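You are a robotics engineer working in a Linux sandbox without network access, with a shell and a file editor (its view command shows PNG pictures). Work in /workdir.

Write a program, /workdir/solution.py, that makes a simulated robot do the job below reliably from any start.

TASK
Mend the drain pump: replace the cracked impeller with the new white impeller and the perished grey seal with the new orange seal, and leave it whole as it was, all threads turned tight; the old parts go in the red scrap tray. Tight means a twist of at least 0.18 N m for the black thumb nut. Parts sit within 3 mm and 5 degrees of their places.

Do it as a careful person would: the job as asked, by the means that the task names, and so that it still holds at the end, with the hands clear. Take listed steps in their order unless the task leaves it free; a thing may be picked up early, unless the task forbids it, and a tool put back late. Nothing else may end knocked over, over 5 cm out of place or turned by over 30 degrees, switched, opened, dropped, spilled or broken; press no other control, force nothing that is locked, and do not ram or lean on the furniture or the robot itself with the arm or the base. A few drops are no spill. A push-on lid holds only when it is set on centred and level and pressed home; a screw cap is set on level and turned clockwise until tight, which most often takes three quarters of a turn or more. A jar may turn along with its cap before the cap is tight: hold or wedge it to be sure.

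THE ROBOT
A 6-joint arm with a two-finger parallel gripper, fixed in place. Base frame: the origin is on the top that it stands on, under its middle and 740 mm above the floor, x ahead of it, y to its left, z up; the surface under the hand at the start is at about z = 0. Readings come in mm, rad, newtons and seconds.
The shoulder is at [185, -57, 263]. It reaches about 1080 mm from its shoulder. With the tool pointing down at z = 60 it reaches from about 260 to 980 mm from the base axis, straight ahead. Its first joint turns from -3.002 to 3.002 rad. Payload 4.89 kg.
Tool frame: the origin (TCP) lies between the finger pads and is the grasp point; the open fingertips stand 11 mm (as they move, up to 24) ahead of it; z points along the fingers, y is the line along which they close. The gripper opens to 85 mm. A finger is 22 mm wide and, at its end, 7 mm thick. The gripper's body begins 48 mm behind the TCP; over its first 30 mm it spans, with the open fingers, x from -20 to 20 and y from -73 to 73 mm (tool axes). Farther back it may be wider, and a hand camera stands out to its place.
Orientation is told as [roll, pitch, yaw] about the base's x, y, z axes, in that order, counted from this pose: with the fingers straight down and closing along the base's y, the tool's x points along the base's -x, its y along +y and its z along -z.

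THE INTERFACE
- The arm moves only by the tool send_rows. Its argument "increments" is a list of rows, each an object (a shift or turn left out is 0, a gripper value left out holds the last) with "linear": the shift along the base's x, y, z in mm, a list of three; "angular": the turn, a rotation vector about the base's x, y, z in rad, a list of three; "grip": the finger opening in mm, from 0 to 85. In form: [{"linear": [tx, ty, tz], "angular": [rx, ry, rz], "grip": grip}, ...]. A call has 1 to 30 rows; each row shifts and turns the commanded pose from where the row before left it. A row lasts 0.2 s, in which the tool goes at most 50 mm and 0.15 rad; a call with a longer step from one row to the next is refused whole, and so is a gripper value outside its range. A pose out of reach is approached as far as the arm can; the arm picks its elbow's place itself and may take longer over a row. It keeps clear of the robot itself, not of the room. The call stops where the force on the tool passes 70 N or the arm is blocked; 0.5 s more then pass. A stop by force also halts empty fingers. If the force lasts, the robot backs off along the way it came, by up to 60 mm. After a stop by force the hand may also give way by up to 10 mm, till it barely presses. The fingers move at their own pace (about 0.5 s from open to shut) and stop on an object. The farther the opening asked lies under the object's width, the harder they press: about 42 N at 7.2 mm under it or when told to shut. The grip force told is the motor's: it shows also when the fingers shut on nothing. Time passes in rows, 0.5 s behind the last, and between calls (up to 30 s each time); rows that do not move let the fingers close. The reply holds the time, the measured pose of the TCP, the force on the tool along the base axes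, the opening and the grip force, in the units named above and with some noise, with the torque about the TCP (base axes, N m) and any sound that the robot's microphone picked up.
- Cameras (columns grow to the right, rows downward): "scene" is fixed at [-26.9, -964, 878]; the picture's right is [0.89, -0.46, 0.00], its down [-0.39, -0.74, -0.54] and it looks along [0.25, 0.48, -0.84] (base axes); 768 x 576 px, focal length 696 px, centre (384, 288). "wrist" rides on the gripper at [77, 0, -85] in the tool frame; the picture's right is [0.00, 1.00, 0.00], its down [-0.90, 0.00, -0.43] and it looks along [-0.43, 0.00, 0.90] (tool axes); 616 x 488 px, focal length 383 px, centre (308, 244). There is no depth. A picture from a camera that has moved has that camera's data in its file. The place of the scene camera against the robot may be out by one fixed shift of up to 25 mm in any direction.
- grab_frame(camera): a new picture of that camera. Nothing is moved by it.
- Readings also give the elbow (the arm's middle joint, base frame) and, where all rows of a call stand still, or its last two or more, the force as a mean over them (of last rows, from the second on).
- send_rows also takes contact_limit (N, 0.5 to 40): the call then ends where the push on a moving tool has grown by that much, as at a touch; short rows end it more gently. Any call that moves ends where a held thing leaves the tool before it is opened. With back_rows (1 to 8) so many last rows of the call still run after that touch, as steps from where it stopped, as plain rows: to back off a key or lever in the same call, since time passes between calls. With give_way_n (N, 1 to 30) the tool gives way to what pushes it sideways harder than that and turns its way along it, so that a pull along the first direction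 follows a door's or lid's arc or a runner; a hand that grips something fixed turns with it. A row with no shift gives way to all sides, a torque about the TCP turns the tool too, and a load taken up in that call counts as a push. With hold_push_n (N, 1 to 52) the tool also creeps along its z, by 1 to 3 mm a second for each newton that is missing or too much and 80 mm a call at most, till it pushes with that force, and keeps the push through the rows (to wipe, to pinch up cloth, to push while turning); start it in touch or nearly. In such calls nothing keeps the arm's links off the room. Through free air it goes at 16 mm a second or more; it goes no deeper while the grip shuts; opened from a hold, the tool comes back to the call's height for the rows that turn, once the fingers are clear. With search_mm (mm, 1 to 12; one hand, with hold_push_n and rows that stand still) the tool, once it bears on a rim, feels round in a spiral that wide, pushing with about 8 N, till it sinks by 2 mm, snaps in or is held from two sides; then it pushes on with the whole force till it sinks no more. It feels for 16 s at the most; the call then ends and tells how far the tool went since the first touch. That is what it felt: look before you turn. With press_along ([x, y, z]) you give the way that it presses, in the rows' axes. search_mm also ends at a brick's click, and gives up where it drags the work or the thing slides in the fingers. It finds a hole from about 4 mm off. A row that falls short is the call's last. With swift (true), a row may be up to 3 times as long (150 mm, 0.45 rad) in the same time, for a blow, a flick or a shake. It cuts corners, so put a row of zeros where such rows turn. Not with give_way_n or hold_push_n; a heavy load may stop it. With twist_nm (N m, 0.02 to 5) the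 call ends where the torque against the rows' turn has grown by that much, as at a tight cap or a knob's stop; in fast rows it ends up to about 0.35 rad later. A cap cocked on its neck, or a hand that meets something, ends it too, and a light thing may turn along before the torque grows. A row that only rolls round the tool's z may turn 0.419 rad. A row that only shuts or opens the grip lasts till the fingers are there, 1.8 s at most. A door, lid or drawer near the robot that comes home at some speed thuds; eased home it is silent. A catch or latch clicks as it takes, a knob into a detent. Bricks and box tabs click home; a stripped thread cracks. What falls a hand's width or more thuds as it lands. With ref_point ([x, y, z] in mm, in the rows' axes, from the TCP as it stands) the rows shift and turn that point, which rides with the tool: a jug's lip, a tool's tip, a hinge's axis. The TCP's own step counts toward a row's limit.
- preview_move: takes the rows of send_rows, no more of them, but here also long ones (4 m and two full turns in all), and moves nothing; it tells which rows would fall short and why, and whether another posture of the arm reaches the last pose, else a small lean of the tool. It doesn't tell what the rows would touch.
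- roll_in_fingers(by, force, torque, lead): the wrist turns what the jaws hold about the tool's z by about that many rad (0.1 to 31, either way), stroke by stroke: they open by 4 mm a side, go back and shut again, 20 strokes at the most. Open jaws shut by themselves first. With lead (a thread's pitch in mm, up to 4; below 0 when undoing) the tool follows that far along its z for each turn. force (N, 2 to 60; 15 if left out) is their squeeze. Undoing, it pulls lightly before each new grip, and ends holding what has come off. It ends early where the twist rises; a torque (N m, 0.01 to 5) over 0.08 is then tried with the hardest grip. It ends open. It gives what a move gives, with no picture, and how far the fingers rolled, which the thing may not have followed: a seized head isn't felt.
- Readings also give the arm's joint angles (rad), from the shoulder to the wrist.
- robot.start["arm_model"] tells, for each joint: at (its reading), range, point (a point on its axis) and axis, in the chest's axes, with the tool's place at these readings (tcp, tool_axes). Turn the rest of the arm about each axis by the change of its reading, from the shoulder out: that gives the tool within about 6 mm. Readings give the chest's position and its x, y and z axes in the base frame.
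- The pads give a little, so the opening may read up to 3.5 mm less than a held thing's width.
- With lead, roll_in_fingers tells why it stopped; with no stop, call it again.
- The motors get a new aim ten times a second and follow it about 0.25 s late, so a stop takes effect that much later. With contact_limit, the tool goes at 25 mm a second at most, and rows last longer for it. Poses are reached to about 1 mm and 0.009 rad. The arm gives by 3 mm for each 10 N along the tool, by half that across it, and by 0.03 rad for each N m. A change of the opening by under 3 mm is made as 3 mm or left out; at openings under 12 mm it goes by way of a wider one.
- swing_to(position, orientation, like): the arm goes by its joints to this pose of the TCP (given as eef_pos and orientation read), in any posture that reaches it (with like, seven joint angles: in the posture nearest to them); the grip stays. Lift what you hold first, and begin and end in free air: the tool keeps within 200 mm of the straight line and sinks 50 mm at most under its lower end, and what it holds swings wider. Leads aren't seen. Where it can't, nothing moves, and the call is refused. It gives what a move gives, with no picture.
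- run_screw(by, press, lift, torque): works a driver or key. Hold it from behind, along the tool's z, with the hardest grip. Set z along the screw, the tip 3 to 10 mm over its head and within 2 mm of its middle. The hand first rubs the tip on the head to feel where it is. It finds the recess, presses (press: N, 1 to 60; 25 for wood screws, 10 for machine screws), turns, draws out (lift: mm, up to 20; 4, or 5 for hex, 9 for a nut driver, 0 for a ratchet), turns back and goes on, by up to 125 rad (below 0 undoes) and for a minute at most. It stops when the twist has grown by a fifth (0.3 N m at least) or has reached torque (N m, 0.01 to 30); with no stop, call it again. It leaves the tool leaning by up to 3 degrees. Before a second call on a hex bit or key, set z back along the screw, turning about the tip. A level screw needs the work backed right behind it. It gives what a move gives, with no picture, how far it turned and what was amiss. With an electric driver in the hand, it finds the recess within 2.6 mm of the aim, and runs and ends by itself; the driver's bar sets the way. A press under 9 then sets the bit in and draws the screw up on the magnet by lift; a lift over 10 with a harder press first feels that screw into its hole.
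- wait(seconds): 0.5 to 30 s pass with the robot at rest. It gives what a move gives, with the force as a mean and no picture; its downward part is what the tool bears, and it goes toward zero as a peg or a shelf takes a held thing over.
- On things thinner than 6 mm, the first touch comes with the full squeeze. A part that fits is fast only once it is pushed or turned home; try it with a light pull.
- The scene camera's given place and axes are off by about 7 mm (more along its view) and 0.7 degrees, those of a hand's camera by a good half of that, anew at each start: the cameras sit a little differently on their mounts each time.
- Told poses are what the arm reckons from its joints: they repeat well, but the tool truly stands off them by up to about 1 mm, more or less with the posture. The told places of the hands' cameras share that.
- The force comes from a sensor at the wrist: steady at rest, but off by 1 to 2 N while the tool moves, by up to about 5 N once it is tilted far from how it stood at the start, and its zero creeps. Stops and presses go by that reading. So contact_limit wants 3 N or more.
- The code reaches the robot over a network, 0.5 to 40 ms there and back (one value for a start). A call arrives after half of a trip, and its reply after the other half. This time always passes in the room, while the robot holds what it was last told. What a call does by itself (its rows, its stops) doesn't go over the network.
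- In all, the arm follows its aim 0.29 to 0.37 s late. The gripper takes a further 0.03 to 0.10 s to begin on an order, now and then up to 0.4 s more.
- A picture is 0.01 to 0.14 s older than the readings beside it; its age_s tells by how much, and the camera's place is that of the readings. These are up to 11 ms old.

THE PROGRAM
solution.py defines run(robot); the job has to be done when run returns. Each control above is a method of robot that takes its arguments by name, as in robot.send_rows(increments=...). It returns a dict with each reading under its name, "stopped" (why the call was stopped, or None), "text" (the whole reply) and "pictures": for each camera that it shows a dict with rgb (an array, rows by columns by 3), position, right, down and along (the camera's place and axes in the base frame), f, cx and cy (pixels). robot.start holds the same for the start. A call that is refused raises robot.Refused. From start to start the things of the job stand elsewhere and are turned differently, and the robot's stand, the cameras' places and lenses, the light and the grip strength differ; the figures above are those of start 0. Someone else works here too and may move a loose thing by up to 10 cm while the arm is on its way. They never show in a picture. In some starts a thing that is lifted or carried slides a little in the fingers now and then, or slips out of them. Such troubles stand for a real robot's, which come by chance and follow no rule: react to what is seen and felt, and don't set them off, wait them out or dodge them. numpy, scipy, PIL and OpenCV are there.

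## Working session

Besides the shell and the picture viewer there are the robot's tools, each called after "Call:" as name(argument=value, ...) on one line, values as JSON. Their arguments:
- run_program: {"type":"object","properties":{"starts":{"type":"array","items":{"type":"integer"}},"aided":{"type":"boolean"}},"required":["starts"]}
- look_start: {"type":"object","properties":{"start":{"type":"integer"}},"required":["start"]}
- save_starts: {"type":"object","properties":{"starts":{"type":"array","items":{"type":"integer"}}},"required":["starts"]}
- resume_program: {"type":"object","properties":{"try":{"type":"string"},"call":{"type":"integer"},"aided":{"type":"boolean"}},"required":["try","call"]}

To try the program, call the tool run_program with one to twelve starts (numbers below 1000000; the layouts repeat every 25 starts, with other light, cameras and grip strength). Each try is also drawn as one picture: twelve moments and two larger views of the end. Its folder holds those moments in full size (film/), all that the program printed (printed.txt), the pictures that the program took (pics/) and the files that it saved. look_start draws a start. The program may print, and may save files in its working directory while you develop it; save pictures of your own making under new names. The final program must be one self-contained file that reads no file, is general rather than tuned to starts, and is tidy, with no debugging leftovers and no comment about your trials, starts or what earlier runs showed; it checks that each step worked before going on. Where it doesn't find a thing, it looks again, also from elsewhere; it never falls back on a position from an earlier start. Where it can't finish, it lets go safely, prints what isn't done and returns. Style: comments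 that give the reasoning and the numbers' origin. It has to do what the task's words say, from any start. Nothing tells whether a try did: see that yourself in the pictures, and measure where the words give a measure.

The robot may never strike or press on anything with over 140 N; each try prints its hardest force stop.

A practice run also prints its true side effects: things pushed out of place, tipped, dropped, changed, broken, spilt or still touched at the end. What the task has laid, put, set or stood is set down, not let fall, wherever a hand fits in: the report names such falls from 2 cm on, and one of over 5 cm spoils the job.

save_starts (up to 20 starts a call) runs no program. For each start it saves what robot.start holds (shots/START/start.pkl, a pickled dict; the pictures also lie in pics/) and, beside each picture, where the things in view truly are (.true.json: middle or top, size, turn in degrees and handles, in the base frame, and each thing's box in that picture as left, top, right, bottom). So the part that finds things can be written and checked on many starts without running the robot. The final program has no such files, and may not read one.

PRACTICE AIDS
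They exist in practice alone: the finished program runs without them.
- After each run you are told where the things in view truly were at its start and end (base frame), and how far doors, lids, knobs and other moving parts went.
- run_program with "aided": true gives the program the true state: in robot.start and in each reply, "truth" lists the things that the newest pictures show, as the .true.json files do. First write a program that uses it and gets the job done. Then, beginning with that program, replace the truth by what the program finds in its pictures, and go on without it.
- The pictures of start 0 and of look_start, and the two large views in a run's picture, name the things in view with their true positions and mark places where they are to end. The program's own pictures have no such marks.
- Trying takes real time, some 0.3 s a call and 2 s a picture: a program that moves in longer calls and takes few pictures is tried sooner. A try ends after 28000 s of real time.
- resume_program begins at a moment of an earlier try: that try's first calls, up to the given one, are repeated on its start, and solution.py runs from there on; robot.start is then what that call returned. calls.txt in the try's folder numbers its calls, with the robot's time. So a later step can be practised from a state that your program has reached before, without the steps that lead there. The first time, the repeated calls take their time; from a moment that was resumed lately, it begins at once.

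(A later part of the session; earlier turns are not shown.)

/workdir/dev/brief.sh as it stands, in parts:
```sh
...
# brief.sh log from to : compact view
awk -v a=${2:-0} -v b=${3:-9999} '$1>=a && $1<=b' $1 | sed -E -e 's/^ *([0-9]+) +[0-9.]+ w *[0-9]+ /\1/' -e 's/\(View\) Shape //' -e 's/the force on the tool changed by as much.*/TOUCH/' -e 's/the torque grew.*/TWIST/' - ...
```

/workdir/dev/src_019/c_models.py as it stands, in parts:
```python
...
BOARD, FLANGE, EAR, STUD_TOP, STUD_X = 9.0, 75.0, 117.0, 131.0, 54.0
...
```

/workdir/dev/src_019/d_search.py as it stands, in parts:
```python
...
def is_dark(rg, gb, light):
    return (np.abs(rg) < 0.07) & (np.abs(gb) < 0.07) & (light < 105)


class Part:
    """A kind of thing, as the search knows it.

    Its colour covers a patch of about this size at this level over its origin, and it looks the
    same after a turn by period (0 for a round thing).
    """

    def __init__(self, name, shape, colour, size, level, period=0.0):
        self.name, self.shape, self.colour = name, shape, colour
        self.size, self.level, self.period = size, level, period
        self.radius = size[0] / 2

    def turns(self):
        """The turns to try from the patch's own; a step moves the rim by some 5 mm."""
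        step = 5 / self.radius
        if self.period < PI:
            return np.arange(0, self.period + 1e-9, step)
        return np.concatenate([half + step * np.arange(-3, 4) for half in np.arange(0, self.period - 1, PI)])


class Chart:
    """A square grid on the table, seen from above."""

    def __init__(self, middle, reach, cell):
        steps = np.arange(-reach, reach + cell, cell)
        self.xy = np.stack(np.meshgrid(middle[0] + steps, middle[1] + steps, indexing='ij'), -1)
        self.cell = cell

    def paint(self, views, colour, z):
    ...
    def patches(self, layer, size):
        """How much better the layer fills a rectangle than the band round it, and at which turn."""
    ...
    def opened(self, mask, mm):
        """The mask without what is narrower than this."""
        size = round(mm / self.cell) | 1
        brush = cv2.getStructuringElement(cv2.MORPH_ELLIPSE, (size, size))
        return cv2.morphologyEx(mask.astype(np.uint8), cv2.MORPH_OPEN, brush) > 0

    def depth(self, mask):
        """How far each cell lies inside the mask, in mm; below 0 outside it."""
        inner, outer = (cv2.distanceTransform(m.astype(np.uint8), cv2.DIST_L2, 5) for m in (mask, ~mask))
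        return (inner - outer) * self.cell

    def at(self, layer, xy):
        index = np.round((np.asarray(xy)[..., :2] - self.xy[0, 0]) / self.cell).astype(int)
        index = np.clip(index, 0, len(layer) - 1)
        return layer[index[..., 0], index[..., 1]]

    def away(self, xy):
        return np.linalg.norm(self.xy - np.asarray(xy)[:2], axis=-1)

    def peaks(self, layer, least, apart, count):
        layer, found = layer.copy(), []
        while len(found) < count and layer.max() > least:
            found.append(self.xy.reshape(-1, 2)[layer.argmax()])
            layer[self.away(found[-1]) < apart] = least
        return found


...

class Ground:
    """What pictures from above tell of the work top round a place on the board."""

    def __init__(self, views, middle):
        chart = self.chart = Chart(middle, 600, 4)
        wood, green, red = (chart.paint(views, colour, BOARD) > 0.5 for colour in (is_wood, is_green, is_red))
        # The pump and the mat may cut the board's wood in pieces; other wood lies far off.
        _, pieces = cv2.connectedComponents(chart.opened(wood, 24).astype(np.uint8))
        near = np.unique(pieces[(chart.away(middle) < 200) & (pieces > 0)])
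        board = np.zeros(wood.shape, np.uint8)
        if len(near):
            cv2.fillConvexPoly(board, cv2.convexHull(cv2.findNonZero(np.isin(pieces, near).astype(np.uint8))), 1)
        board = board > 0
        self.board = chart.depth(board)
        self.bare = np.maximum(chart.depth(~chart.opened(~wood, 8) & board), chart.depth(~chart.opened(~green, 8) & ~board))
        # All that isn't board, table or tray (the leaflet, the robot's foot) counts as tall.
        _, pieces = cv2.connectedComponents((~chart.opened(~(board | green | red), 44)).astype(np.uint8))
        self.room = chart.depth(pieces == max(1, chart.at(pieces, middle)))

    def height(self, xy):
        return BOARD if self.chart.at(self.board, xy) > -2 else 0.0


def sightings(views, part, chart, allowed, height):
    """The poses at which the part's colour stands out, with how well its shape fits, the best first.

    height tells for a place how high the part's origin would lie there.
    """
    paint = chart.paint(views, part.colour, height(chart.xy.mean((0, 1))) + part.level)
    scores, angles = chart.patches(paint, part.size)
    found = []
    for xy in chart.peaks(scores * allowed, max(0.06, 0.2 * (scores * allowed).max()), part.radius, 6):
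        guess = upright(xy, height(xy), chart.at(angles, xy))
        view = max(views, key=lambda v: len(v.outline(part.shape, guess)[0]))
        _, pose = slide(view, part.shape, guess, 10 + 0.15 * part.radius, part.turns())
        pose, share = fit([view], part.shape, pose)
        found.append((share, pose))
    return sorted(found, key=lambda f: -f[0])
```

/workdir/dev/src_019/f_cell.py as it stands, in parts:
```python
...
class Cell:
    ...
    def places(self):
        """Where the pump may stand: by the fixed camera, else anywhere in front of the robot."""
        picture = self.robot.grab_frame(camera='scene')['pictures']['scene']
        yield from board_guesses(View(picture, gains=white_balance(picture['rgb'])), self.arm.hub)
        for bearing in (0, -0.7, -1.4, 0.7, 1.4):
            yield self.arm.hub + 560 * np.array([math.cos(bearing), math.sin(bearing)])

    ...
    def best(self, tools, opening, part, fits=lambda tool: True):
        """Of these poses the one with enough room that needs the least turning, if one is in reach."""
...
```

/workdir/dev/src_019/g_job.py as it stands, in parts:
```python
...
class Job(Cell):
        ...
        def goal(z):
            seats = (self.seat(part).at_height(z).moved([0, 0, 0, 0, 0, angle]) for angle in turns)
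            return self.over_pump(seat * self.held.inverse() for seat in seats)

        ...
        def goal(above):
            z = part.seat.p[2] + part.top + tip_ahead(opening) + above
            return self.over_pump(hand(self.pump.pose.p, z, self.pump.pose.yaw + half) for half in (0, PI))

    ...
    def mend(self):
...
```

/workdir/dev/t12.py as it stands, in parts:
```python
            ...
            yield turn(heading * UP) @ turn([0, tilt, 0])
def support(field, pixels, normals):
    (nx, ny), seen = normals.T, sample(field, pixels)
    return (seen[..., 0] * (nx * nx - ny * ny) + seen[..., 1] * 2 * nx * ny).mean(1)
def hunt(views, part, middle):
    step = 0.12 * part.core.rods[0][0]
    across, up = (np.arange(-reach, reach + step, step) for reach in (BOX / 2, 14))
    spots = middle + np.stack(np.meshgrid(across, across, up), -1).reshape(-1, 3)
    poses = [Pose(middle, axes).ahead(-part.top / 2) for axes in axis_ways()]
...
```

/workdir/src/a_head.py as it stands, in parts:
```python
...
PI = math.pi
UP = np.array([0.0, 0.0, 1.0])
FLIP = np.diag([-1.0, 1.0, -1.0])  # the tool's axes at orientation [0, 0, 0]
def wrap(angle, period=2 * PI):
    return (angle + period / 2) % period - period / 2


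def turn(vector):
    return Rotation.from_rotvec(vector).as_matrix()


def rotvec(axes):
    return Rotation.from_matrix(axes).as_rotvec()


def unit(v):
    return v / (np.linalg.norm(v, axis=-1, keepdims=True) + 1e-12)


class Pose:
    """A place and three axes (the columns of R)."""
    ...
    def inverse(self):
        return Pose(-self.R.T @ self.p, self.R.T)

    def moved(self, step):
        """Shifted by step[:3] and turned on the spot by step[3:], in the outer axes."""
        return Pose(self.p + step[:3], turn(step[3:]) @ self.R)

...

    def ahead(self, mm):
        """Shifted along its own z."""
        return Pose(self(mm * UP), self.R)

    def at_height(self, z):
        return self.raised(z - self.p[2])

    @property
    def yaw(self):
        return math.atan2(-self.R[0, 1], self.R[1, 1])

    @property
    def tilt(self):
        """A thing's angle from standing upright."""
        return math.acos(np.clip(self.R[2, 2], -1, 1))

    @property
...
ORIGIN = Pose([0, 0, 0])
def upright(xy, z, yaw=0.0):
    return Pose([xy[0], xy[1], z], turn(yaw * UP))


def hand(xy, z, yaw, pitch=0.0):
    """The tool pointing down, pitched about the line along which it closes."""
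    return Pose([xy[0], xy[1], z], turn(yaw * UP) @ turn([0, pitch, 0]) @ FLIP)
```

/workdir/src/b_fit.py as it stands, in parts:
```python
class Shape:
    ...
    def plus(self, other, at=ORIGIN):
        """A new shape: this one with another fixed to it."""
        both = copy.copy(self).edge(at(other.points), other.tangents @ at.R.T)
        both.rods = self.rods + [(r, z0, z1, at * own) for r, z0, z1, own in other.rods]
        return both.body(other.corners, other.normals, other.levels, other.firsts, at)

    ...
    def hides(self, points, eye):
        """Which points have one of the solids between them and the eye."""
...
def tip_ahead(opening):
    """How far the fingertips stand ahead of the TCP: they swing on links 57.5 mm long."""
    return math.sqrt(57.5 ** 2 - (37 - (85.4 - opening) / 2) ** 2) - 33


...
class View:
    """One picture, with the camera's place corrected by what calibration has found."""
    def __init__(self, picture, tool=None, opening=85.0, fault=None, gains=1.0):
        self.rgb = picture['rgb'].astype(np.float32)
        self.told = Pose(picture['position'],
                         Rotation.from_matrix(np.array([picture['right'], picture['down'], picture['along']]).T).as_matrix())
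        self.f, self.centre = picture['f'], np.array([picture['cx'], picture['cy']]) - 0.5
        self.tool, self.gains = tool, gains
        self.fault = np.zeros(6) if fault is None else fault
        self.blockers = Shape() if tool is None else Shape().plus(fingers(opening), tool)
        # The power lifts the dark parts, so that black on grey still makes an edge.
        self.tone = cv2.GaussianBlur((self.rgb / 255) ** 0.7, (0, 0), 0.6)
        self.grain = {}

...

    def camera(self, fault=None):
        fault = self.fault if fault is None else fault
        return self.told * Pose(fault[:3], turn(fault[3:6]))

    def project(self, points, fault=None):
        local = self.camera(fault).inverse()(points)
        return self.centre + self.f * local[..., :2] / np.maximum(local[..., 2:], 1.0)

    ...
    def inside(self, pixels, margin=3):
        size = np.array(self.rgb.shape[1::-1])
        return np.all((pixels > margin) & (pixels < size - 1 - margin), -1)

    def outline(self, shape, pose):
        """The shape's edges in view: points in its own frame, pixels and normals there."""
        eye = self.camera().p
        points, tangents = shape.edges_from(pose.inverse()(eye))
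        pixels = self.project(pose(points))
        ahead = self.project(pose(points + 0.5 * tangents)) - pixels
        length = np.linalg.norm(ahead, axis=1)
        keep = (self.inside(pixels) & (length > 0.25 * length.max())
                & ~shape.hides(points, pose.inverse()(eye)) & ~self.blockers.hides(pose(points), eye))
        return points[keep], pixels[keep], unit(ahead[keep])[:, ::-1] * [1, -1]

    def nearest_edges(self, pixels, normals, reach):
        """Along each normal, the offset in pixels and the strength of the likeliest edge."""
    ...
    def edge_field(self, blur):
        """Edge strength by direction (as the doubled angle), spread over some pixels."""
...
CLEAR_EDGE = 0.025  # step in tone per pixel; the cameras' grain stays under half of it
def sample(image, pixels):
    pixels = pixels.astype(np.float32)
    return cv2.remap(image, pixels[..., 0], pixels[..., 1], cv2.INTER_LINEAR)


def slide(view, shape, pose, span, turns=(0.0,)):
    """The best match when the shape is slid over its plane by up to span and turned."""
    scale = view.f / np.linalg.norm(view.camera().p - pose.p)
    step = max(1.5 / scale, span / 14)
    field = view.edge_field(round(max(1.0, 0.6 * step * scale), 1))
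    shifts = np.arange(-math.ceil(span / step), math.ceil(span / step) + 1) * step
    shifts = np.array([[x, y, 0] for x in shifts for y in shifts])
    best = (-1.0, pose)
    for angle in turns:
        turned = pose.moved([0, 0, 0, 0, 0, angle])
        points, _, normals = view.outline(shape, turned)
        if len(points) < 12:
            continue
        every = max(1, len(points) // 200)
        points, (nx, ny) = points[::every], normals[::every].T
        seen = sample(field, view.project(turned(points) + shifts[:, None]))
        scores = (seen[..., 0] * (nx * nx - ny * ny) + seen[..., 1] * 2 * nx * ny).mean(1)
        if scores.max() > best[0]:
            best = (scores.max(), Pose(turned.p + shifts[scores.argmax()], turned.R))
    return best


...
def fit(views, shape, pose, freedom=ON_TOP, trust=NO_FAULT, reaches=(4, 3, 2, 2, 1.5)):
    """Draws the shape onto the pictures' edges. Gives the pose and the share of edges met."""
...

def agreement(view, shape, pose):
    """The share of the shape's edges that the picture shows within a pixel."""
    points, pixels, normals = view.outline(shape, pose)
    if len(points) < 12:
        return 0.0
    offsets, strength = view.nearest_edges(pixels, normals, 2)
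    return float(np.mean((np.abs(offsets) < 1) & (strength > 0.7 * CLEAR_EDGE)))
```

```bash
cd /workdir; python3 - <<'EOF'
def sub(path, old, new, count=1):
    s = open(path).read(); assert s.count(old) >= 1, (path, old); open(path, 'w').write(s.replace(old, new, count))
b = 'src/b_fit.py'
sub(b, '''    def camera(self, fault=None):''', '''    def behind(self, shape, pose=ORIGIN):
        """The same picture, knowing that this shape hides what lies behind it."""
        view = copy.copy(self)
        view.blockers = self.blockers.plus(shape, pose)
        return view

    def camera(self, fault=None):''')
sub(b, '''    def outline(self, shape, pose):''', '''    def outline(self, shape, pose, blocked=True):''')
sub(b, '''        keep = (self.inside(pixels) & (length > 0.25 * length.max())
                & ~shape.hides(points, pose.inverse()(eye)) & ~self.blockers.hides(pose(points), eye))
''', '''        keep = self.inside(pixels) & (length > 0.25 * length.max()) & ~shape.hides(points, pose.inverse()(eye))
        if blocked:
            keep[keep] = ~self.blockers.hides(pose(points[keep]), eye)
''')
sub(b, '''        self.told = Pose(picture['position'],
                         Rotation.from_matrix(np.array([picture['right'], picture['down'], picture['along']]).T).as_matrix())
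''', '''        axes = np.array([picture['right'], picture['down'], picture['along']]).T
        self.told = Pose(picture['position'], Rotation.from_matrix(axes).as_matrix())
''')
sub(b, '''def slide(view''', '''def support(field, pixels, normals):
    """For each row of pixels, how well an edge field bears out edges with these normals there."""
    (nx, ny), seen = normals.T, sample(field, pixels)
    return (seen[..., 0] * (nx * nx - ny * ny) + seen[..., 1] * 2 * nx * ny).mean(1)


def slide(view''')
sub(b, '''        points, (nx, ny) = points[::every], normals[::every].T
        seen = sample(field, view.project(turned(points) + shifts[:, None]))
        scores = (seen[..., 0] * (nx * nx - ny * ny) + seen[..., 1] * 2 * nx * ny).mean(1)
''', '''        scores = support(field, view.project(turned(points[::every]) + shifts[:, None]), normals[::every])
''')
s = open(b).read()
s = s[:s.index('def agreement(')] + '''def edges_met(view, shape, pose):
    """Which of the shape's edge points the picture shows within a pixel."""
    points, pixels, normals = view.outline(shape, pose)
    if len(points) < 12:
        return np.zeros(1, bool)
    offsets, strength = view.nearest_edges(pixels, normals, 2)
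    return (np.abs(offsets) < 1) & (strength > 0.7 * CLEAR_EDGE)


def agreement(view, shape, pose):
    return float(edges_met(view, shape, pose).mean())


def evidence(views, shape, pose):
    """The edges met beyond the half that chance may give, so that a hidden shape proves nothing."""
    return sum(np.sum(edges_met(view, shape, pose) - 0.5) for view in views) / len(shape.points)
'''
open(b, 'w').write(s)

d = 'src/d_search.py'
s = open(d).read()
s = s[:s.index('class Part:')] + '''def is_dull(rg, gb, light):
    return is_dark(rg, gb, 0.7 * light)


class Kind:
    """A kind of thing, as the search knows it.

    Its colour covers a patch of about this size at this level over its origin. It looks the same
    after a turn by period (0 for a round thing); core is the part of its shape that is round.
    """

    def __init__(self, shape, colour, size, level, top, period=0.0, core=None):
        self.shape, self.colour, self.core = shape, colour, core or shape
        self.size, self.level, self.top, self.period = size, level, top, period
        self.radius = size[0] / 2

    def turns(self):
        """The turns to try from the patch's own; a step moves the rim by some 5 mm."""
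        step = 5 / self.radius
        if self.period < PI:
            return np.arange(0, self.period + 1e-9, step)
        return np.concatenate([half + step * np.arange(-3, 4) for half in np.arange(0, self.period - 1, PI)])

    def middle(self, pose):
        return pose.ahead(self.top / 2).p


''' + s[s.index('class Chart:'):]
open(d, 'w').write(s)
sub(d, '''        return (inner - outer) * self.cell
''', '''        return np.clip(inner - outer, -1e4, 1e4) * self.cell

    def hull(self, xy):
        """The mask of all that lies between these points."""
        mask = np.zeros(self.xy.shape[:2], np.uint8)
        if len(xy):
            cv2.fillConvexPoly(mask, cv2.convexHull(self.index(xy)[:, ::-1].astype(np.int32)), 1)
        return mask > 0

    def index(self, xy):
        index = np.round((np.asarray(xy)[..., :2] - self.xy[0, 0]) / self.cell).astype(int)
        return np.clip(index, 0, len(self.xy) - 1)
''')
sub(d, '''        index = np.round((np.asarray(xy)[..., :2] - self.xy[0, 0]) / self.cell).astype(int)
        index = np.clip(index, 0, len(layer) - 1)
        return layer''', '''        index = self.index(xy)
        return layer''')
s = open(d).read()
s = s[:s.index('class Ground:')] + '''class Ground:
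    """What pictures from above tell of the work top round a place on the board.

    Each layer tells how far a cell lies inside: the board, bare wood or table, the room that board
    and table make up together, and the space that is free of anything tall.
    """

    def __init__(self, views, middle, hub):
        chart = self.chart = Chart(middle, 600, 4)
        wood, green, red = (chart.paint(views, colour, BOARD) > 0.5 for colour in (is_wood, is_green, is_red))
        # The pump and the mat may cut the board's wood in pieces; other wood lies far off.
        _, pieces = cv2.connectedComponents(chart.opened(wood, 24).astype(np.uint8))
        board = chart.hull(chart.xy[np.isin(pieces, pieces[(chart.away(middle) < 200) & (pieces > 0)])])
        self.board = chart.depth(board)
        self.bare = np.maximum(chart.depth(~chart.opened(~wood, 8) & board),
                               chart.depth(~chart.opened(~green, 8) & ~board))
        _, pieces = cv2.connectedComponents((~chart.opened(~(board | green | red), 44)).astype(np.uint8))
        room = pieces == max(1, chart.at(pieces, middle))
        self.room = chart.depth(room)
        # Whatever else is near the board counts as tall, like the leaflet; only the robot's foot doesn't.
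        self.free = chart.depth(room | (self.board < -240) | (chart.away(hub) < 260))

    def height(self, xy, margin=2.0):
        """The ground's height, with the board taken as larger by the margin."""
        return BOARD * (self.chart.at(self.board, xy) > -margin)


def sightings(views, kind, chart, allowed, height):
    """Upright poses at which a thing's colour stands out, with how well its shape fits, the best first.

    height tells for a place how high the thing's origin would lie there.
    """
    paint = chart.paint(views, kind.colour, height(chart.xy.mean((0, 1))) + kind.level)
    scores, angles = chart.patches(paint, kind.size)
    found = []
    for xy in chart.peaks(scores * allowed, max(0.06, 0.2 * (scores * allowed).max()), kind.radius, 6):
        guess = upright(xy, height(xy), chart.at(angles, xy))
        view = max(views, key=lambda v: len(v.outline(kind.shape, guess)[0]))
        _, pose = slide(view, kind.shape, guess, 10 + 0.15 * kind.radius, kind.turns())
        pose, share = fit([view], kind.shape, pose)
        found.append((share, pose))
    return sorted(found, key=lambda f: -f[0])


BOX = np.array([80.0, 80.0, 28.0])  # within this, a thing's picture shifts but hardly changes
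# Axes that point every way, some 22 degrees apart.
ATTITUDES = [turn(heading * UP) @ turn([0, tilt, 0]) for tilt in np.arange(9) * PI / 8
             for heading in np.linspace(0, 2 * PI, max(1, round(16 * math.sin(tilt))), endpoint=False)]


class Hunt:
    """The search of several close views for a part that may lie any way up.

    possible tells of a pose whether the part can lie so.
    """

    def __init__(self, views, kind, possible):
        self.views, self.kind, self.possible = views, kind, possible
        self.coloured = [cv2.dilate(view.mask(kind.colour), np.ones((7, 7), np.uint8)) for view in views]
        self.pose, self.merit = None, 0.0

    def guesses(self, middle):
        """Slides the part's round core through a box in all attitudes. Gives the best few at three places."""
        kind, radius = self.kind, self.kind.core.corners[:, 0].max()
        step = 0.12 * radius
        shifts = np.stack(np.meshgrid(*(np.arange(-side / 2, side / 2 + step, step) for side in BOX)), -1).reshape(-1, 3)
        poses = [Pose(middle, axes).ahead(-kind.top / 2) for axes in ATTITUDES]
        scores = np.zeros((len(poses), len(shifts)), np.float32)
        for view, coloured in zip(self.views, self.coloured):
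            # Shifts that fall on the same spot of the picture are scored once.
            size = step * view.f / np.linalg.norm(view.camera().p - middle)
            spots = np.round((view.project(middle + shifts) - view.project(middle)) / size)
            _, first, index = np.unique(spots @ [1, 1e4], return_index=True, return_inverse=True)
            field = view.edge_field(round(0.7 * size, 1)) * coloured[..., None]
            for row, pose in zip(scores, poses):
                _, pixels, normals = view.outline(kind.core, pose, blocked=False)
                if len(pixels) >= 12:
                    every = max(1, len(pixels) // 40)
                    row += support(field, pixels[::every] + size * spots[first, None], normals[::every])[index]
        for _ in range(3):
            if scores.max() < 0.1 * len(self.views):
                return
            near = np.linalg.norm((shifts - shifts[scores.max(0).argmax()])[:, :2], axis=1) < radius
            for k in np.argsort(-scores[:, near].max(1))[:5]:
                yield Pose(poses[k].p + shifts[near][scores[k, near].argmax()], poses[k].R)
            scores[:, near] = 0

    def spun(self, pose):
        """The pose of the core, turned about its axis till the rest of the shape fits best."""
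        def borne_out(pose):
            outlines = [(view, *view.outline(self.kind.shape, pose, blocked=False)[1:]) for view in self.views]
            return sum(support(view.edge_field(2.0), pixels[None], normals)[0]
                       for view, pixels, normals in outlines if len(pixels))

        pose, _ = fit(self.views, self.kind.core, pose, (3, 3, 3, 0.2, 0.2, 0.2), reaches=(5, 4, 3, 2))
        angles = np.arange(0, self.kind.period + 1e-9, 5 / self.kind.radius)
        return max((pose * upright((0, 0), 0, angle) for angle in angles), key=borne_out)

    def weigh(self, guess):
        pose, _ = fit(self.views, self.kind.shape, guess, (2, 2, 2, 0.1, 0.1, 0.1))
        merit = evidence(self.views, self.kind.shape, pose)
        if merit > self.merit and self.possible(pose):
            self.pose, self.merit = pose, merit

    def through(self, middles):
        """Searches the boxes round these points in turn. Gives the part's pose, or None."""
        for middle in middles:
            for guess in self.guesses(middle):
                self.weigh(self.spun(guess))
            if self.merit > 0.5:
                break
        if self.pose is None:
            return None
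        # A fit may have caught the wrong ones of like edges, so it is begun anew from all round.
        for guess in self.guesses(self.kind.middle(self.pose)):
            self.weigh(self.spun(guess))
        for nudge in np.diag([3, 3, 4, 0.15, 0.15, 0.15]):
            self.weigh(self.pose.moved(nudge))
            self.weigh(self.pose.moved(-nudge))
        return self.pose if self.merit > 0.4 else None
'''
open(d, 'w').write(s)
EOF
cat > src/e_arm.py <<'EOF'


class Mishap(Exception):
    """A step went wrong in a way that a fresh look and another try may mend."""


class Dropped(Mishap):
    """What the hand carried has left it."""


STILL = {}  # a row that doesn't move
ROLL = 2.85  # the wrist rolls to 3.05 rad either way
WRIST = 242.0  # its middle lies this far behind the TCP
STIFFNESS = np.array([6.5, 6.5, 3.0])  # N per mm, with the tool pointing down


class Arm:
    """Moves in the base frame. Every move counts from the measured pose, so errors don't add up."""

    def __init__(self, robot):
        self.robot, start = robot, robot.start
        self.heard, self.carrying = '', False
        self.note(start)
        model = start['arm_model']
        self.hub = (start['chest position'] + np.array(model['point'][0]) @ start['chest axes'])[:2]
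        # The wrist stands this far beside the plane in which the arm bends.
        self.side = abs(np.subtract(model['tcp'], model['point'][0]) @ model['axis'][1])
        self.mount = self.tool.inverse() * View(start['pictures']['wrist']).told

    def note(self, reply):
        self.tool = Pose(reply['eef_pos'], Rotation.from_euler('xyz', reply['orientation']).as_matrix() @ FLIP)
        self.opening, self.roll = reply['grip_width'], reply['joint angles'][6]
        self.force, self.twist = np.array(reply.get('mean force', reply['contact_force'])), reply['torque'][2]
        self.heard += str(reply.get('heard', ''))
        self.stopped = reply['stopped'] or next((key for key in reply if 'out of reach' in key), '')

    def call(self, rows, **options):
        try:
            self.note(self.robot.send_rows(increments=rows, **options))
        except self.robot.Refused as refusal:
            raise Mishap(f'a move was refused ({refusal})') from None

    def send(self, rows, **options):
        """Runs the rows and tells whether they all ran."""
        for first in range(0, len(rows), 30):
            self.call(rows[first:first + 30], **options)
            stopped = self.stopped
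            if self.carrying and 'left the tool' in stopped:
                self.call([STILL] * 3)  # emptied fingers shut in this time
            if self.carrying and self.opening < 3:
                raise Dropped('the part slipped from the fingers')
            if stopped:
                return False
        return True

    # The arm's build

    def heading(self, tool):
        """The first joint's angle at this pose."""
        x, y = tool.ahead(-WRIST).p[:2] - self.hub
        return math.atan2(y, x) - math.asin(min(1.0, self.side / math.hypot(x, y)))

    def hinge(self, tool):
        """The axis about which shoulder and elbow bend at this pose."""
        return turn(self.heading(tool) * UP)[:, 1]

    def roll_at(self, tool):
        x, y, _ = self.hinge(tool) @ tool.R
        return math.atan2(x, y)

    def rolled(self, xy, z, roll, pitch=0.0):
        """The pose at this place in which the wrist has about this roll."""
        return hand(xy, z, self.heading(hand(xy, z, 0)) - roll, pitch)

    def balls(self, tool, opening, width):
        """Middles and radii of balls that fill the hand and the wrist, for fingers that shut on this width."""
        pad, tip = opening / 2, tip_ahead(width)
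        finger = [(x, pad + 3.5, tip - back, 3.5) for x in (-7.5, 0, 7.5) for back in (3.5, 10.5, 17.5)]
        finger += [(-3, pad + 8, tip - 28, 10), (3, pad + 8, tip - 28, 10), (0, pad + 12, tip - 50, 16), (0, 52, -42, 21)]
        body = [(0, 0, -68, 20), (0, 0, -95, 42), (82, 0, -92, 28), (0, 0, -140, 42), (0, 0, -190, 50), (0, 0, -WRIST, 55)]
        balls = np.array(finger + [(x, -y, z, r) for x, y, z, r in finger] + body)
        # The joint before the wrist lies 100 mm from it, and the forearm ends beside that.
        hinge = self.hinge(tool)
        joint = tool.ahead(-WRIST).p + 100 * unit(np.cross(hinge, tool.R[:, 2]))
        return np.vstack([tool(balls[:, :3]), joint, joint - self.side * hinge]), np.r_[balls[:, 3], 55, 55]

    # Moves

    def path(self, start, goal, step=45.0, angle=0.14):
        """Rows that go round the robot, and turn the way that keeps the wrist off its stops."""
        def polar(pose):
            x, y = pose.p[:2] - self.hub
            lean = rotvec(turn(-pose.yaw * UP) @ pose.R @ FLIP)
            return np.r_[math.hypot(x, y), math.atan2(y, x), pose.p[2], pose.yaw, lean]

        begin = polar(start)
        change = polar(goal) - begin
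        change[1] = wrap(change[1])
        way_round = wrap(self.heading(goal) - self.heading(start)) - self.roll_at(goal) + self.roll_at(start)
        change[3] = way_round + wrap(change[3] - way_round)
        length = np.linalg.norm([change[0], change[1] * (begin[0] + max(0, change[0])), change[2]])
        count = max(1, math.ceil(max(length / step, (abs(change[3]) + np.linalg.norm(change[4:])) / angle)))
        rows, last = [], start
        for share in np.arange(1, count + 1) / count:
            r, bearing, z, yaw, *lean = begin + share * change
            xy = self.hub + [r * math.cos(bearing), r * math.sin(bearing)]
            here = Pose([*xy, z], turn(yaw * UP) @ turn(lean) @ FLIP)
            rows.append({'linear': (here.p - last.p).tolist(), 'angular': rotvec(here.R @ last.R.T).tolist()})
            last = here
        return rows

    def reaches(self, goal, clear):
        over = goal.at_height(clear + 150 * goal.lean)
        rows = self.path(self.tool, over, 120, 0.6) + self.path(over, goal, 120)
        try:
            return 'would fall short' not in self.robot.preview_move(increments=rows)
        except self.robot.Refused:
            return False

    def go(self, goal, opening=None):
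        """A move through free air, as far as the arm reaches."""
        for _ in range(3):
            rows = self.path(self.tool, goal) + [STILL]
            if opening is not None:
                rows[0]['grip'] = opening
            if self.send(rows) or 'reach' in self.stopped:
                return
            # Fingertips that pressed on a part count as having held it; that stop is harmless.
            if self.stopped and 'left the tool' not in self.stopped:
                break
        raise Mishap('the arm met something on its way')

    def creep(self, goal, limit, step):
        """A slow move that ends at a touch. Tells whether it did."""
        self.send(self.path(self.tool, goal, step), contact_limit=limit)
        return 'force' in self.stopped

    def feel(self, z, limit=3.0, step=1.5):
        return self.creep(self.tool.at_height(z), limit, step)

    def rise(self, z):
        if self.tool.p[2] < z - 3:
            self.go(self.tool.at_height(z))

    def travel(self, goal, clear, opening=None):
        """Up to the clear height, across, and down by feel; a small correction is made where the hand is."""
        def far():
            return np.linalg.norm((goal.p - self.tool.p)[:2]) > 12 or self.tool.angle_to(goal) > 0.2

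        clear += 150 * max(goal.lean, self.tool.lean)  # a leaning hand swings its wrist wide and low
        if far() or goal.p[2] >= clear:
            self.rise(clear)
            self.go(goal.at_height(max(clear, goal.p[2])), opening)
        elif opening is not None and abs(opening - self.opening) > 2:
            self.grip(opening)
        if goal.p[2] < clear and (far() or self.creep(goal, 10, 10)):
            raise Mishap("the hand didn't get down to its place")

    def settle(self, goal):
        """A move ends up to 1 mm off its aim; a few small ones halve that."""
        for _ in range(3):
            if np.abs(goal.p - self.tool.p).max() < 0.5 and self.tool.angle_to(goal) < 0.012:
                return
            self.send(self.path(self.tool, goal))

    def lower(self, goal, limit=5.0, up=UP):
        """Comes down on the goal, mending its line on the way. Tells whether it touched.

        The joints' play depends on the way they last moved, so the corrections go downward too.
        """
        for above in (8, 3, 0):
            if (self.tool.p - goal.p) @ up > above + 1 or above == 0:
                if self.creep(Pose(goal.p + above * up, goal.R), limit, 4 if above else 1.5):
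                    return True
        return False

    def ease(self):
        """Gives way to what pushes on the hand, so that it doesn't jump when the fingers open."""
        for _ in range(3):
            self.send([STILL, STILL])
            if np.abs(self.force).max() < 2 + 5 * self.tool.lean:  # leaning puts the sensor off
                return
            self.send([{'linear': np.clip(0.9 * self.force / STIFFNESS, -15, 15).tolist()}])

    def grip(self, opening, rest=0):
        self.send([{'grip': opening}] + [STILL] * rest)

    def spin(self, angle, lead=0.0, step=0.41, **options):
        """Turns about the vertical, rising by lead for each turn anticlockwise."""
        count = max(1, math.ceil(abs(angle) / step))
        row = {'angular': [0, 0, angle / count], 'linear': [0, 0, lead * angle / count / (2 * PI)]}
        return self.send([row] * count, **options)

    def press(self, force):
        """Pushes down ever harder, till something snaps home or the force is reached."""
        self.heard = ''
        for _ in range(30):
            if self.force[2] > force or 'snap' in self.heard:
                return
            # Pushed along the tool, the arm also leans sideways; that is taken out as it comes.
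            shift = np.clip(0.7 * self.force / STIFFNESS, -1, 1)
            shift[2] = -np.clip((force + 2 - self.force[2]) / STIFFNESS[2], 0.7, 2.5)
            self.send([{'linear': shift.tolist()}, STILL, STILL])
EOF
python3 - <<'EOF'
p='/workdir/src/a_head.py'; s=open(p).read()
s=s.replace('''    @property
    def yaw(self):''','''    def angle_to(self, other):
        return np.linalg.norm(rotvec(other.R @ self.R.T))

    @property
    def yaw(self):''')
open(p,'w').write(s)
EOF
grep -n "wrench" -A14 runs/019_start15/log.txt | grep -E "wrench|twist_nm" | cut -c1-220 | head -50
```

```text
1032: 439  657.6 w1313  > wrench first thumb nut 0.15 0.15
1057: 452  685.4 w1373  < wrench (4.16, 0.12)
1058: 452  685.4 w1373  > wrench second thumb nut 0.15 0.15
1089: 467  714.4 w1434  < wrench (3.18, 0.06)
1090: 467  714.4 w1434  > wrench first thumb nut 0.29 0.04
1115: 481  737.4 w1476  < wrench (0.46, 0.04)
1116: 481  737.4 w1476  > wrench second thumb nut 0.29 0.04
1140: 492  756.6 w1529  < wrench (0.57, 0.15)
1141: 492  756.6 w1529  > wrench first thumb nut 0.29 0.04
1163: 503  773.3 w1566  < wrench (0.48, 0.07)
1164: 503  773.3 w1566  > wrench second thumb nut 0.29 0.04
1190: 517  790.3 w1597  < wrench (0.09, 0.20)
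1191: 517  790.3 w1597  > wrench first thumb nut 0.29 0.04
1215: 529  808.3 w1636  < wrench (0.53, 0.08)
1216: 529  808.3 w1636  > wrench second thumb nut 0.29 0.04
1238: 540  822.2 w1660  < wrench (0.03, 0.40)
1239: 540  822.2 w1660  > wrench first thumb nut 0.29 0.04
1260: 551  835.6 w1684  < wrench (0.00, 0.13)
1261: 551  835.6 w1684  > wrench second thumb nut 0.29 0.04
1286: 564  850.7 w1708  < wrench (0.03, 0.43)
1287: 564  850.7 w1708  > wrench first thumb nut 0.29 0.04
1319: 584  884.2 w1779  < wrench (1.21, 0.16)
1320: 584  884.2 w1779  > wrench second thumb nut 0.29 0.04
1345: 597  899.9 w1807  < wrench (0.07, 0.28)
1350: 599  902.2 w1808  > wrench first thumb nut 0.15 0.15
1373: 612  916.9 w1832  < wrench (0.01, 0.30)
1374: 612  916.9 w1832  > wrench second thumb nut 0.15 0.15
1401: 626  933.1 w1856  < wrench (0.06, 0.45)
1402: 626  933.1 w1856  > wrench first thumb nut 0.29 0.04
1425: 639  948.2 w1880  < wrench (0.02, 0.23)
1426: 639  948.2 w1880  > wrench second thumb nut 0.29 0.04
1453: 653  964.6 w1907  < wrench (0.06, 0.38)
1454: 653  964.6 w1907  > wrench first thumb nut 0.29 0.04
1477: 666  980.2 w1933  < wrench (0.01, 0.26)
```

```bash
cd /workdir; sed -n 1032,1346p runs/019_start15/log.txt | grep -E "wrench|twist_nm|10r .*g2[5-7]|1r .*g2[5-7]" | sed -E 's/^ *([0-9]+) +[0-9.]+ w *[0-9]+ /\1/' | cut -c1-200 | sed -e 's/the torque grew by as much as twist_nm.*{/TWIST {/'
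```

```text
439 > wrench first thumb nut 0.15 0.15
449   . 1r [173.4, -564.1, 146.2] [-0.002, 0.002, 1.248] F[-1.26, 0.4, 0.17] Tz-0.01 g26.5/44 j-2.86   
450  . 10r [173.4, -564.1, 146.2] [-0.004, 0.002, 1.25] F[-1.07, 0.22, 0.42] Tz0.00 g26.5/44 j-2.86   
451  . 30r [173.8, -563.9, 145.6] [-0.005, -0.002, -2.911] F[-0.8, 1.4, 0.4] Tz-0.13 g26.5/44 j1.31 in row 29: the torque grew by the amount asked; the  {'twist_nm': 0.16} 
452 < wrench (4.16, 0.12)
452 > wrench second thumb nut 0.15 0.15
464   . 1r [160.8, -458.2, 145.7] [0.0, 0.004, 1.21] F[-2.11, 0.33, 0.71] Tz-0.01 g26.8/44 j-2.85   
465  . 10r [160.8, -458.2, 145.7] [0.0, 0.004, 1.21] F[-2.56, 0.43, 0.72] Tz0.00 g26.8/44 j-2.85   
466  . 30r [161.8, -455.6, 145.1] [-0.005, 0.016, -1.976] F[-1.4, 0.3, -0.4] Tz-0.08 g26.8/44 j0.33 in row 22: the torque grew by the amount asked; the  {'twist_nm': 0.16999999999999998} 
467 < wrench (3.18, 0.06)
467 > wrench first thumb nut 0.29 0.04
478   . 1r [173.3, -564.7, 145.9] [-0.002, 0.002, 1.239] F[0.73, -0.7, 0.33] Tz0.10 g26.8/44 j-2.85   
479  . 10r [173.3, -564.7, 145.9] [-0.003, 0.0, 1.241] F[1.6, -1.38, 0.63] Tz0.19 g26.8/44 j-2.85   
480  . 30r [173.2, -564.6, 145.8] [0.002, 0.0, 0.78] F[-1.4, 0.5, 0.1] Tz-0.03 g26.5/44 j-2.39 in row 13: the torque grew by the amount asked; the  {'twist_nm': 0.47} 
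481 < wrench (0.46, 0.04)
481 > wrench second thumb nut 0.29 0.04
489   . 1r [161.1, -457.5, 145.8] [0.004, -0.007, 1.208] F[0.16, -0.28, 1.04] Tz-0.02 g26.8/44 j-2.85   
490  . 10r [161.1, -457.6, 145.7] [0.004, -0.007, 1.208] F[-0.52, -0.15, 0.94] Tz0.10 g26.5/44 j-2.85   
491  . 30r [160.7, -457.3, 145.6] [0.003, -0.007, 0.63] F[-1.0, -0.6, -0.5] Tz-0.14 g26.8/44 j-2.28 in row 16: the torque grew by the amount asked; the  {'twist_nm': 0.38} 
492 < wrench (0.57, 0.15)
492 > wrench first thumb nut 0.29 0.04
500   . 1r [173.5, -564.3, 146.8] [-0.005, -0.007, 1.251] F[-0.24, 1.75, 0.99] Tz-0.03 g26.8/44 j-2.86   
501  . 10r [173.5, -564.3, 146.7] [-0.004, -0.007, 1.255] F[0.37, 2.27, 1.17] Tz0.25 g26.8/44 j-2.86   
502  . 30r [173.5, -564.3, 146.6] [0.0, 0.004, 0.759] F[-1.0, 0.4, 0.4] Tz-0.08 g26.5/44 j-2.37 in row 14: the torque grew by the amount asked; the  {'twist_nm': 0.55} 
503 < wrench (0.48, 0.07)
503 > wrench second thumb nut 0.29 0.04
514   . 1r [160.7, -458.3, 146.3] [0.005, 0.007, 1.206] F[1.02, -0.26, 0.08] Tz-0.10 g26.5/44 j-2.85   
515  . 10r [160.7, -458.3, 146.3] [0.003, 0.007, 1.209] F[2.11, -0.67, 0.28] Tz0.03 g26.5/44 j-2.85   
516  . 30r [160.5, -458.2, 146.3] [0.002, 0.007, 1.117] F[-0.6, 1.0, 0.1] Tz-0.19 g26.5/44 j-2.76 in row 3: the torque grew by the amount asked; the c {'twist_nm': 0.31} 
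517 < wrench (0.09, 0.20)
517 > wrench first thumb nut 0.29 0.04
526   . 1r [173.0, -565.0, 146.4] [-0.002, -0.007, 1.245] F[0.4, -0.53, 0.37] Tz-0.06 g26.5/44 j-2.85   
527  . 10r [172.9, -565.0, 146.3] [-0.004, -0.007, 1.246] F[1.66, -1.32, 0.87] Tz0.25 g26.5/44 j-2.86   
528  . 30r [172.6, -564.6, 146.2] [0.0, -0.004, 0.711] F[-1.0, 0.1, 0.6] Tz-0.08 g26.5/44 j-2.32 in row 15: the torque grew by the amount asked; the  {'twist_nm': 0.54} 
529 < wrench (0.53, 0.08)
529 > wrench second thumb nut 0.29 0.04
537   . 1r [161.0, -457.5, 146.4] [0.002, 0.0, 1.206] F[-0.68, 0.35, 0.58] Tz0.02 g26.5/44 j-2.85   
538  . 10r [161.0, -457.5, 146.4] [0.002, 0.0, 1.206] F[-1.03, 0.84, 2.88] Tz-0.11 g26.5/44 j-2.85   
539  . 30r [161.0, -457.5, 146.3] [0.002, 0.0, 1.176] F[-0.2, -0.3, -0.5] Tz-0.41 g26.0/44 j-2.82 in row 3: the torque grew by the amount asked; the c {'twist_nm': 0.29} 
540 < wrench (0.03, 0.40)
540 > wrench first thumb nut 0.29 0.04
548   . 1r [173.1, -565.0, 146.2] [-0.002, -0.003, 1.25] F[-0.87, -0.05, 0.33] Tz0.12 g26.5/44 j-2.86   
549  . 10r [173.1, -565.0, 146.1] [-0.002, -0.003, 1.255] F[-0.85, -0.92, 0.69] Tz0.23 g26.5/44 j-2.86   
550  . 30r [173.1, -564.9, 146.1] [-0.002, -0.003, 1.241] F[-0.9, 0.7, -0.1] Tz-0.14 g26.5/44 j-2.85 in row 3: the torque grew by the amount asked; the c {'twist_nm': 0.53} 
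551 < wrench (0.00, 0.13)
551 > wrench second thumb nut 0.29 0.04
561   . 1r [161.1, -457.5, 146.0] [0.002, -0.002, 1.203] F[-0.21, -0.21, 0.32] Tz0.16 g26.0/44 j-2.85   
562  . 10r [161.2, -457.5, 146.0] [0.002, -0.002, 1.201] F[0.48, -0.64, 0.62] Tz-0.02 g26.0/44 j-2.85   
563  . 30r [161.1, -457.5, 146.0] [0.002, -0.002, 1.176] F[-1.1, -0.5, -0.3] Tz-0.42 g26.0/44 j-2.82 in row 3: the torque grew by the amount asked; the c {'twist_nm': 0.29} 
564 < wrench (0.03, 0.43)
564 > wrench first thumb nut 0.29 0.04
575   . 1r [173.4, -564.3, 146.1] [0.002, 0.002, 1.245] F[-2.8, 0.82, 0.07] Tz0.03 g26.5/44 j-2.85   
576  . 10r [173.4, -564.3, 146.1] [0.004, 0.0, 1.248] F[-4.06, 1.17, 0.45] Tz0.29 g26.5/44 j-2.85   
577  . 30r [173.9, -564.1, 146.1] [0.0, 0.0, 0.047] F[-1.3, -0.2, -0.3] Tz0.21 g26.8/44 j-1.66  {'twist_nm': 0.58} 
581   . 1r [173.4, -564.1, 146.2] [-0.002, -0.002, 1.244] F[-0.03, -0.4, -0.07] Tz0.08 g26.0/44 j-2.85   
582  . 10r [173.4, -564.1, 146.2] [-0.002, -0.002, 1.246] F[0.78, -0.82, 0.22] Tz-0.03 g26.0/44 j-2.85   
583  . 30r [173.4, -564.1, 146.2] [-0.001, -0.002, 1.231] F[-0.9, -0.1, -0.2] Tz-0.18 g26.5/44 j-2.84 in row 3: the torque grew by the amount asked; the c {'twist_nm': 0.29} 
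584 < wrench (1.21, 0.16)
584 > wrench second thumb nut 0.29 0.04
594   . 1r [160.8, -457.9, 146.4] [-0.002, 0.003, 1.208] F[-0.14, -0.98, -0.3] Tz0.15 g26.0/44 j-2.85   
595  . 10r [160.8, -457.9, 146.4] [-0.002, 0.004, 1.206] F[0.72, -1.55, -0.11] Tz-0.23 g26.0/44 j-2.85   
596  . 30r [160.8, -457.8, 146.3] [0.0, 0.002, 1.134] F[-1.2, -0.6, -0.3] Tz-0.28 g26.0/44 j-2.78 in row 4: the torque grew by the amount asked; the c {'twist_nm': 0.29} 
597 < wrench (0.07, 0.28)
```

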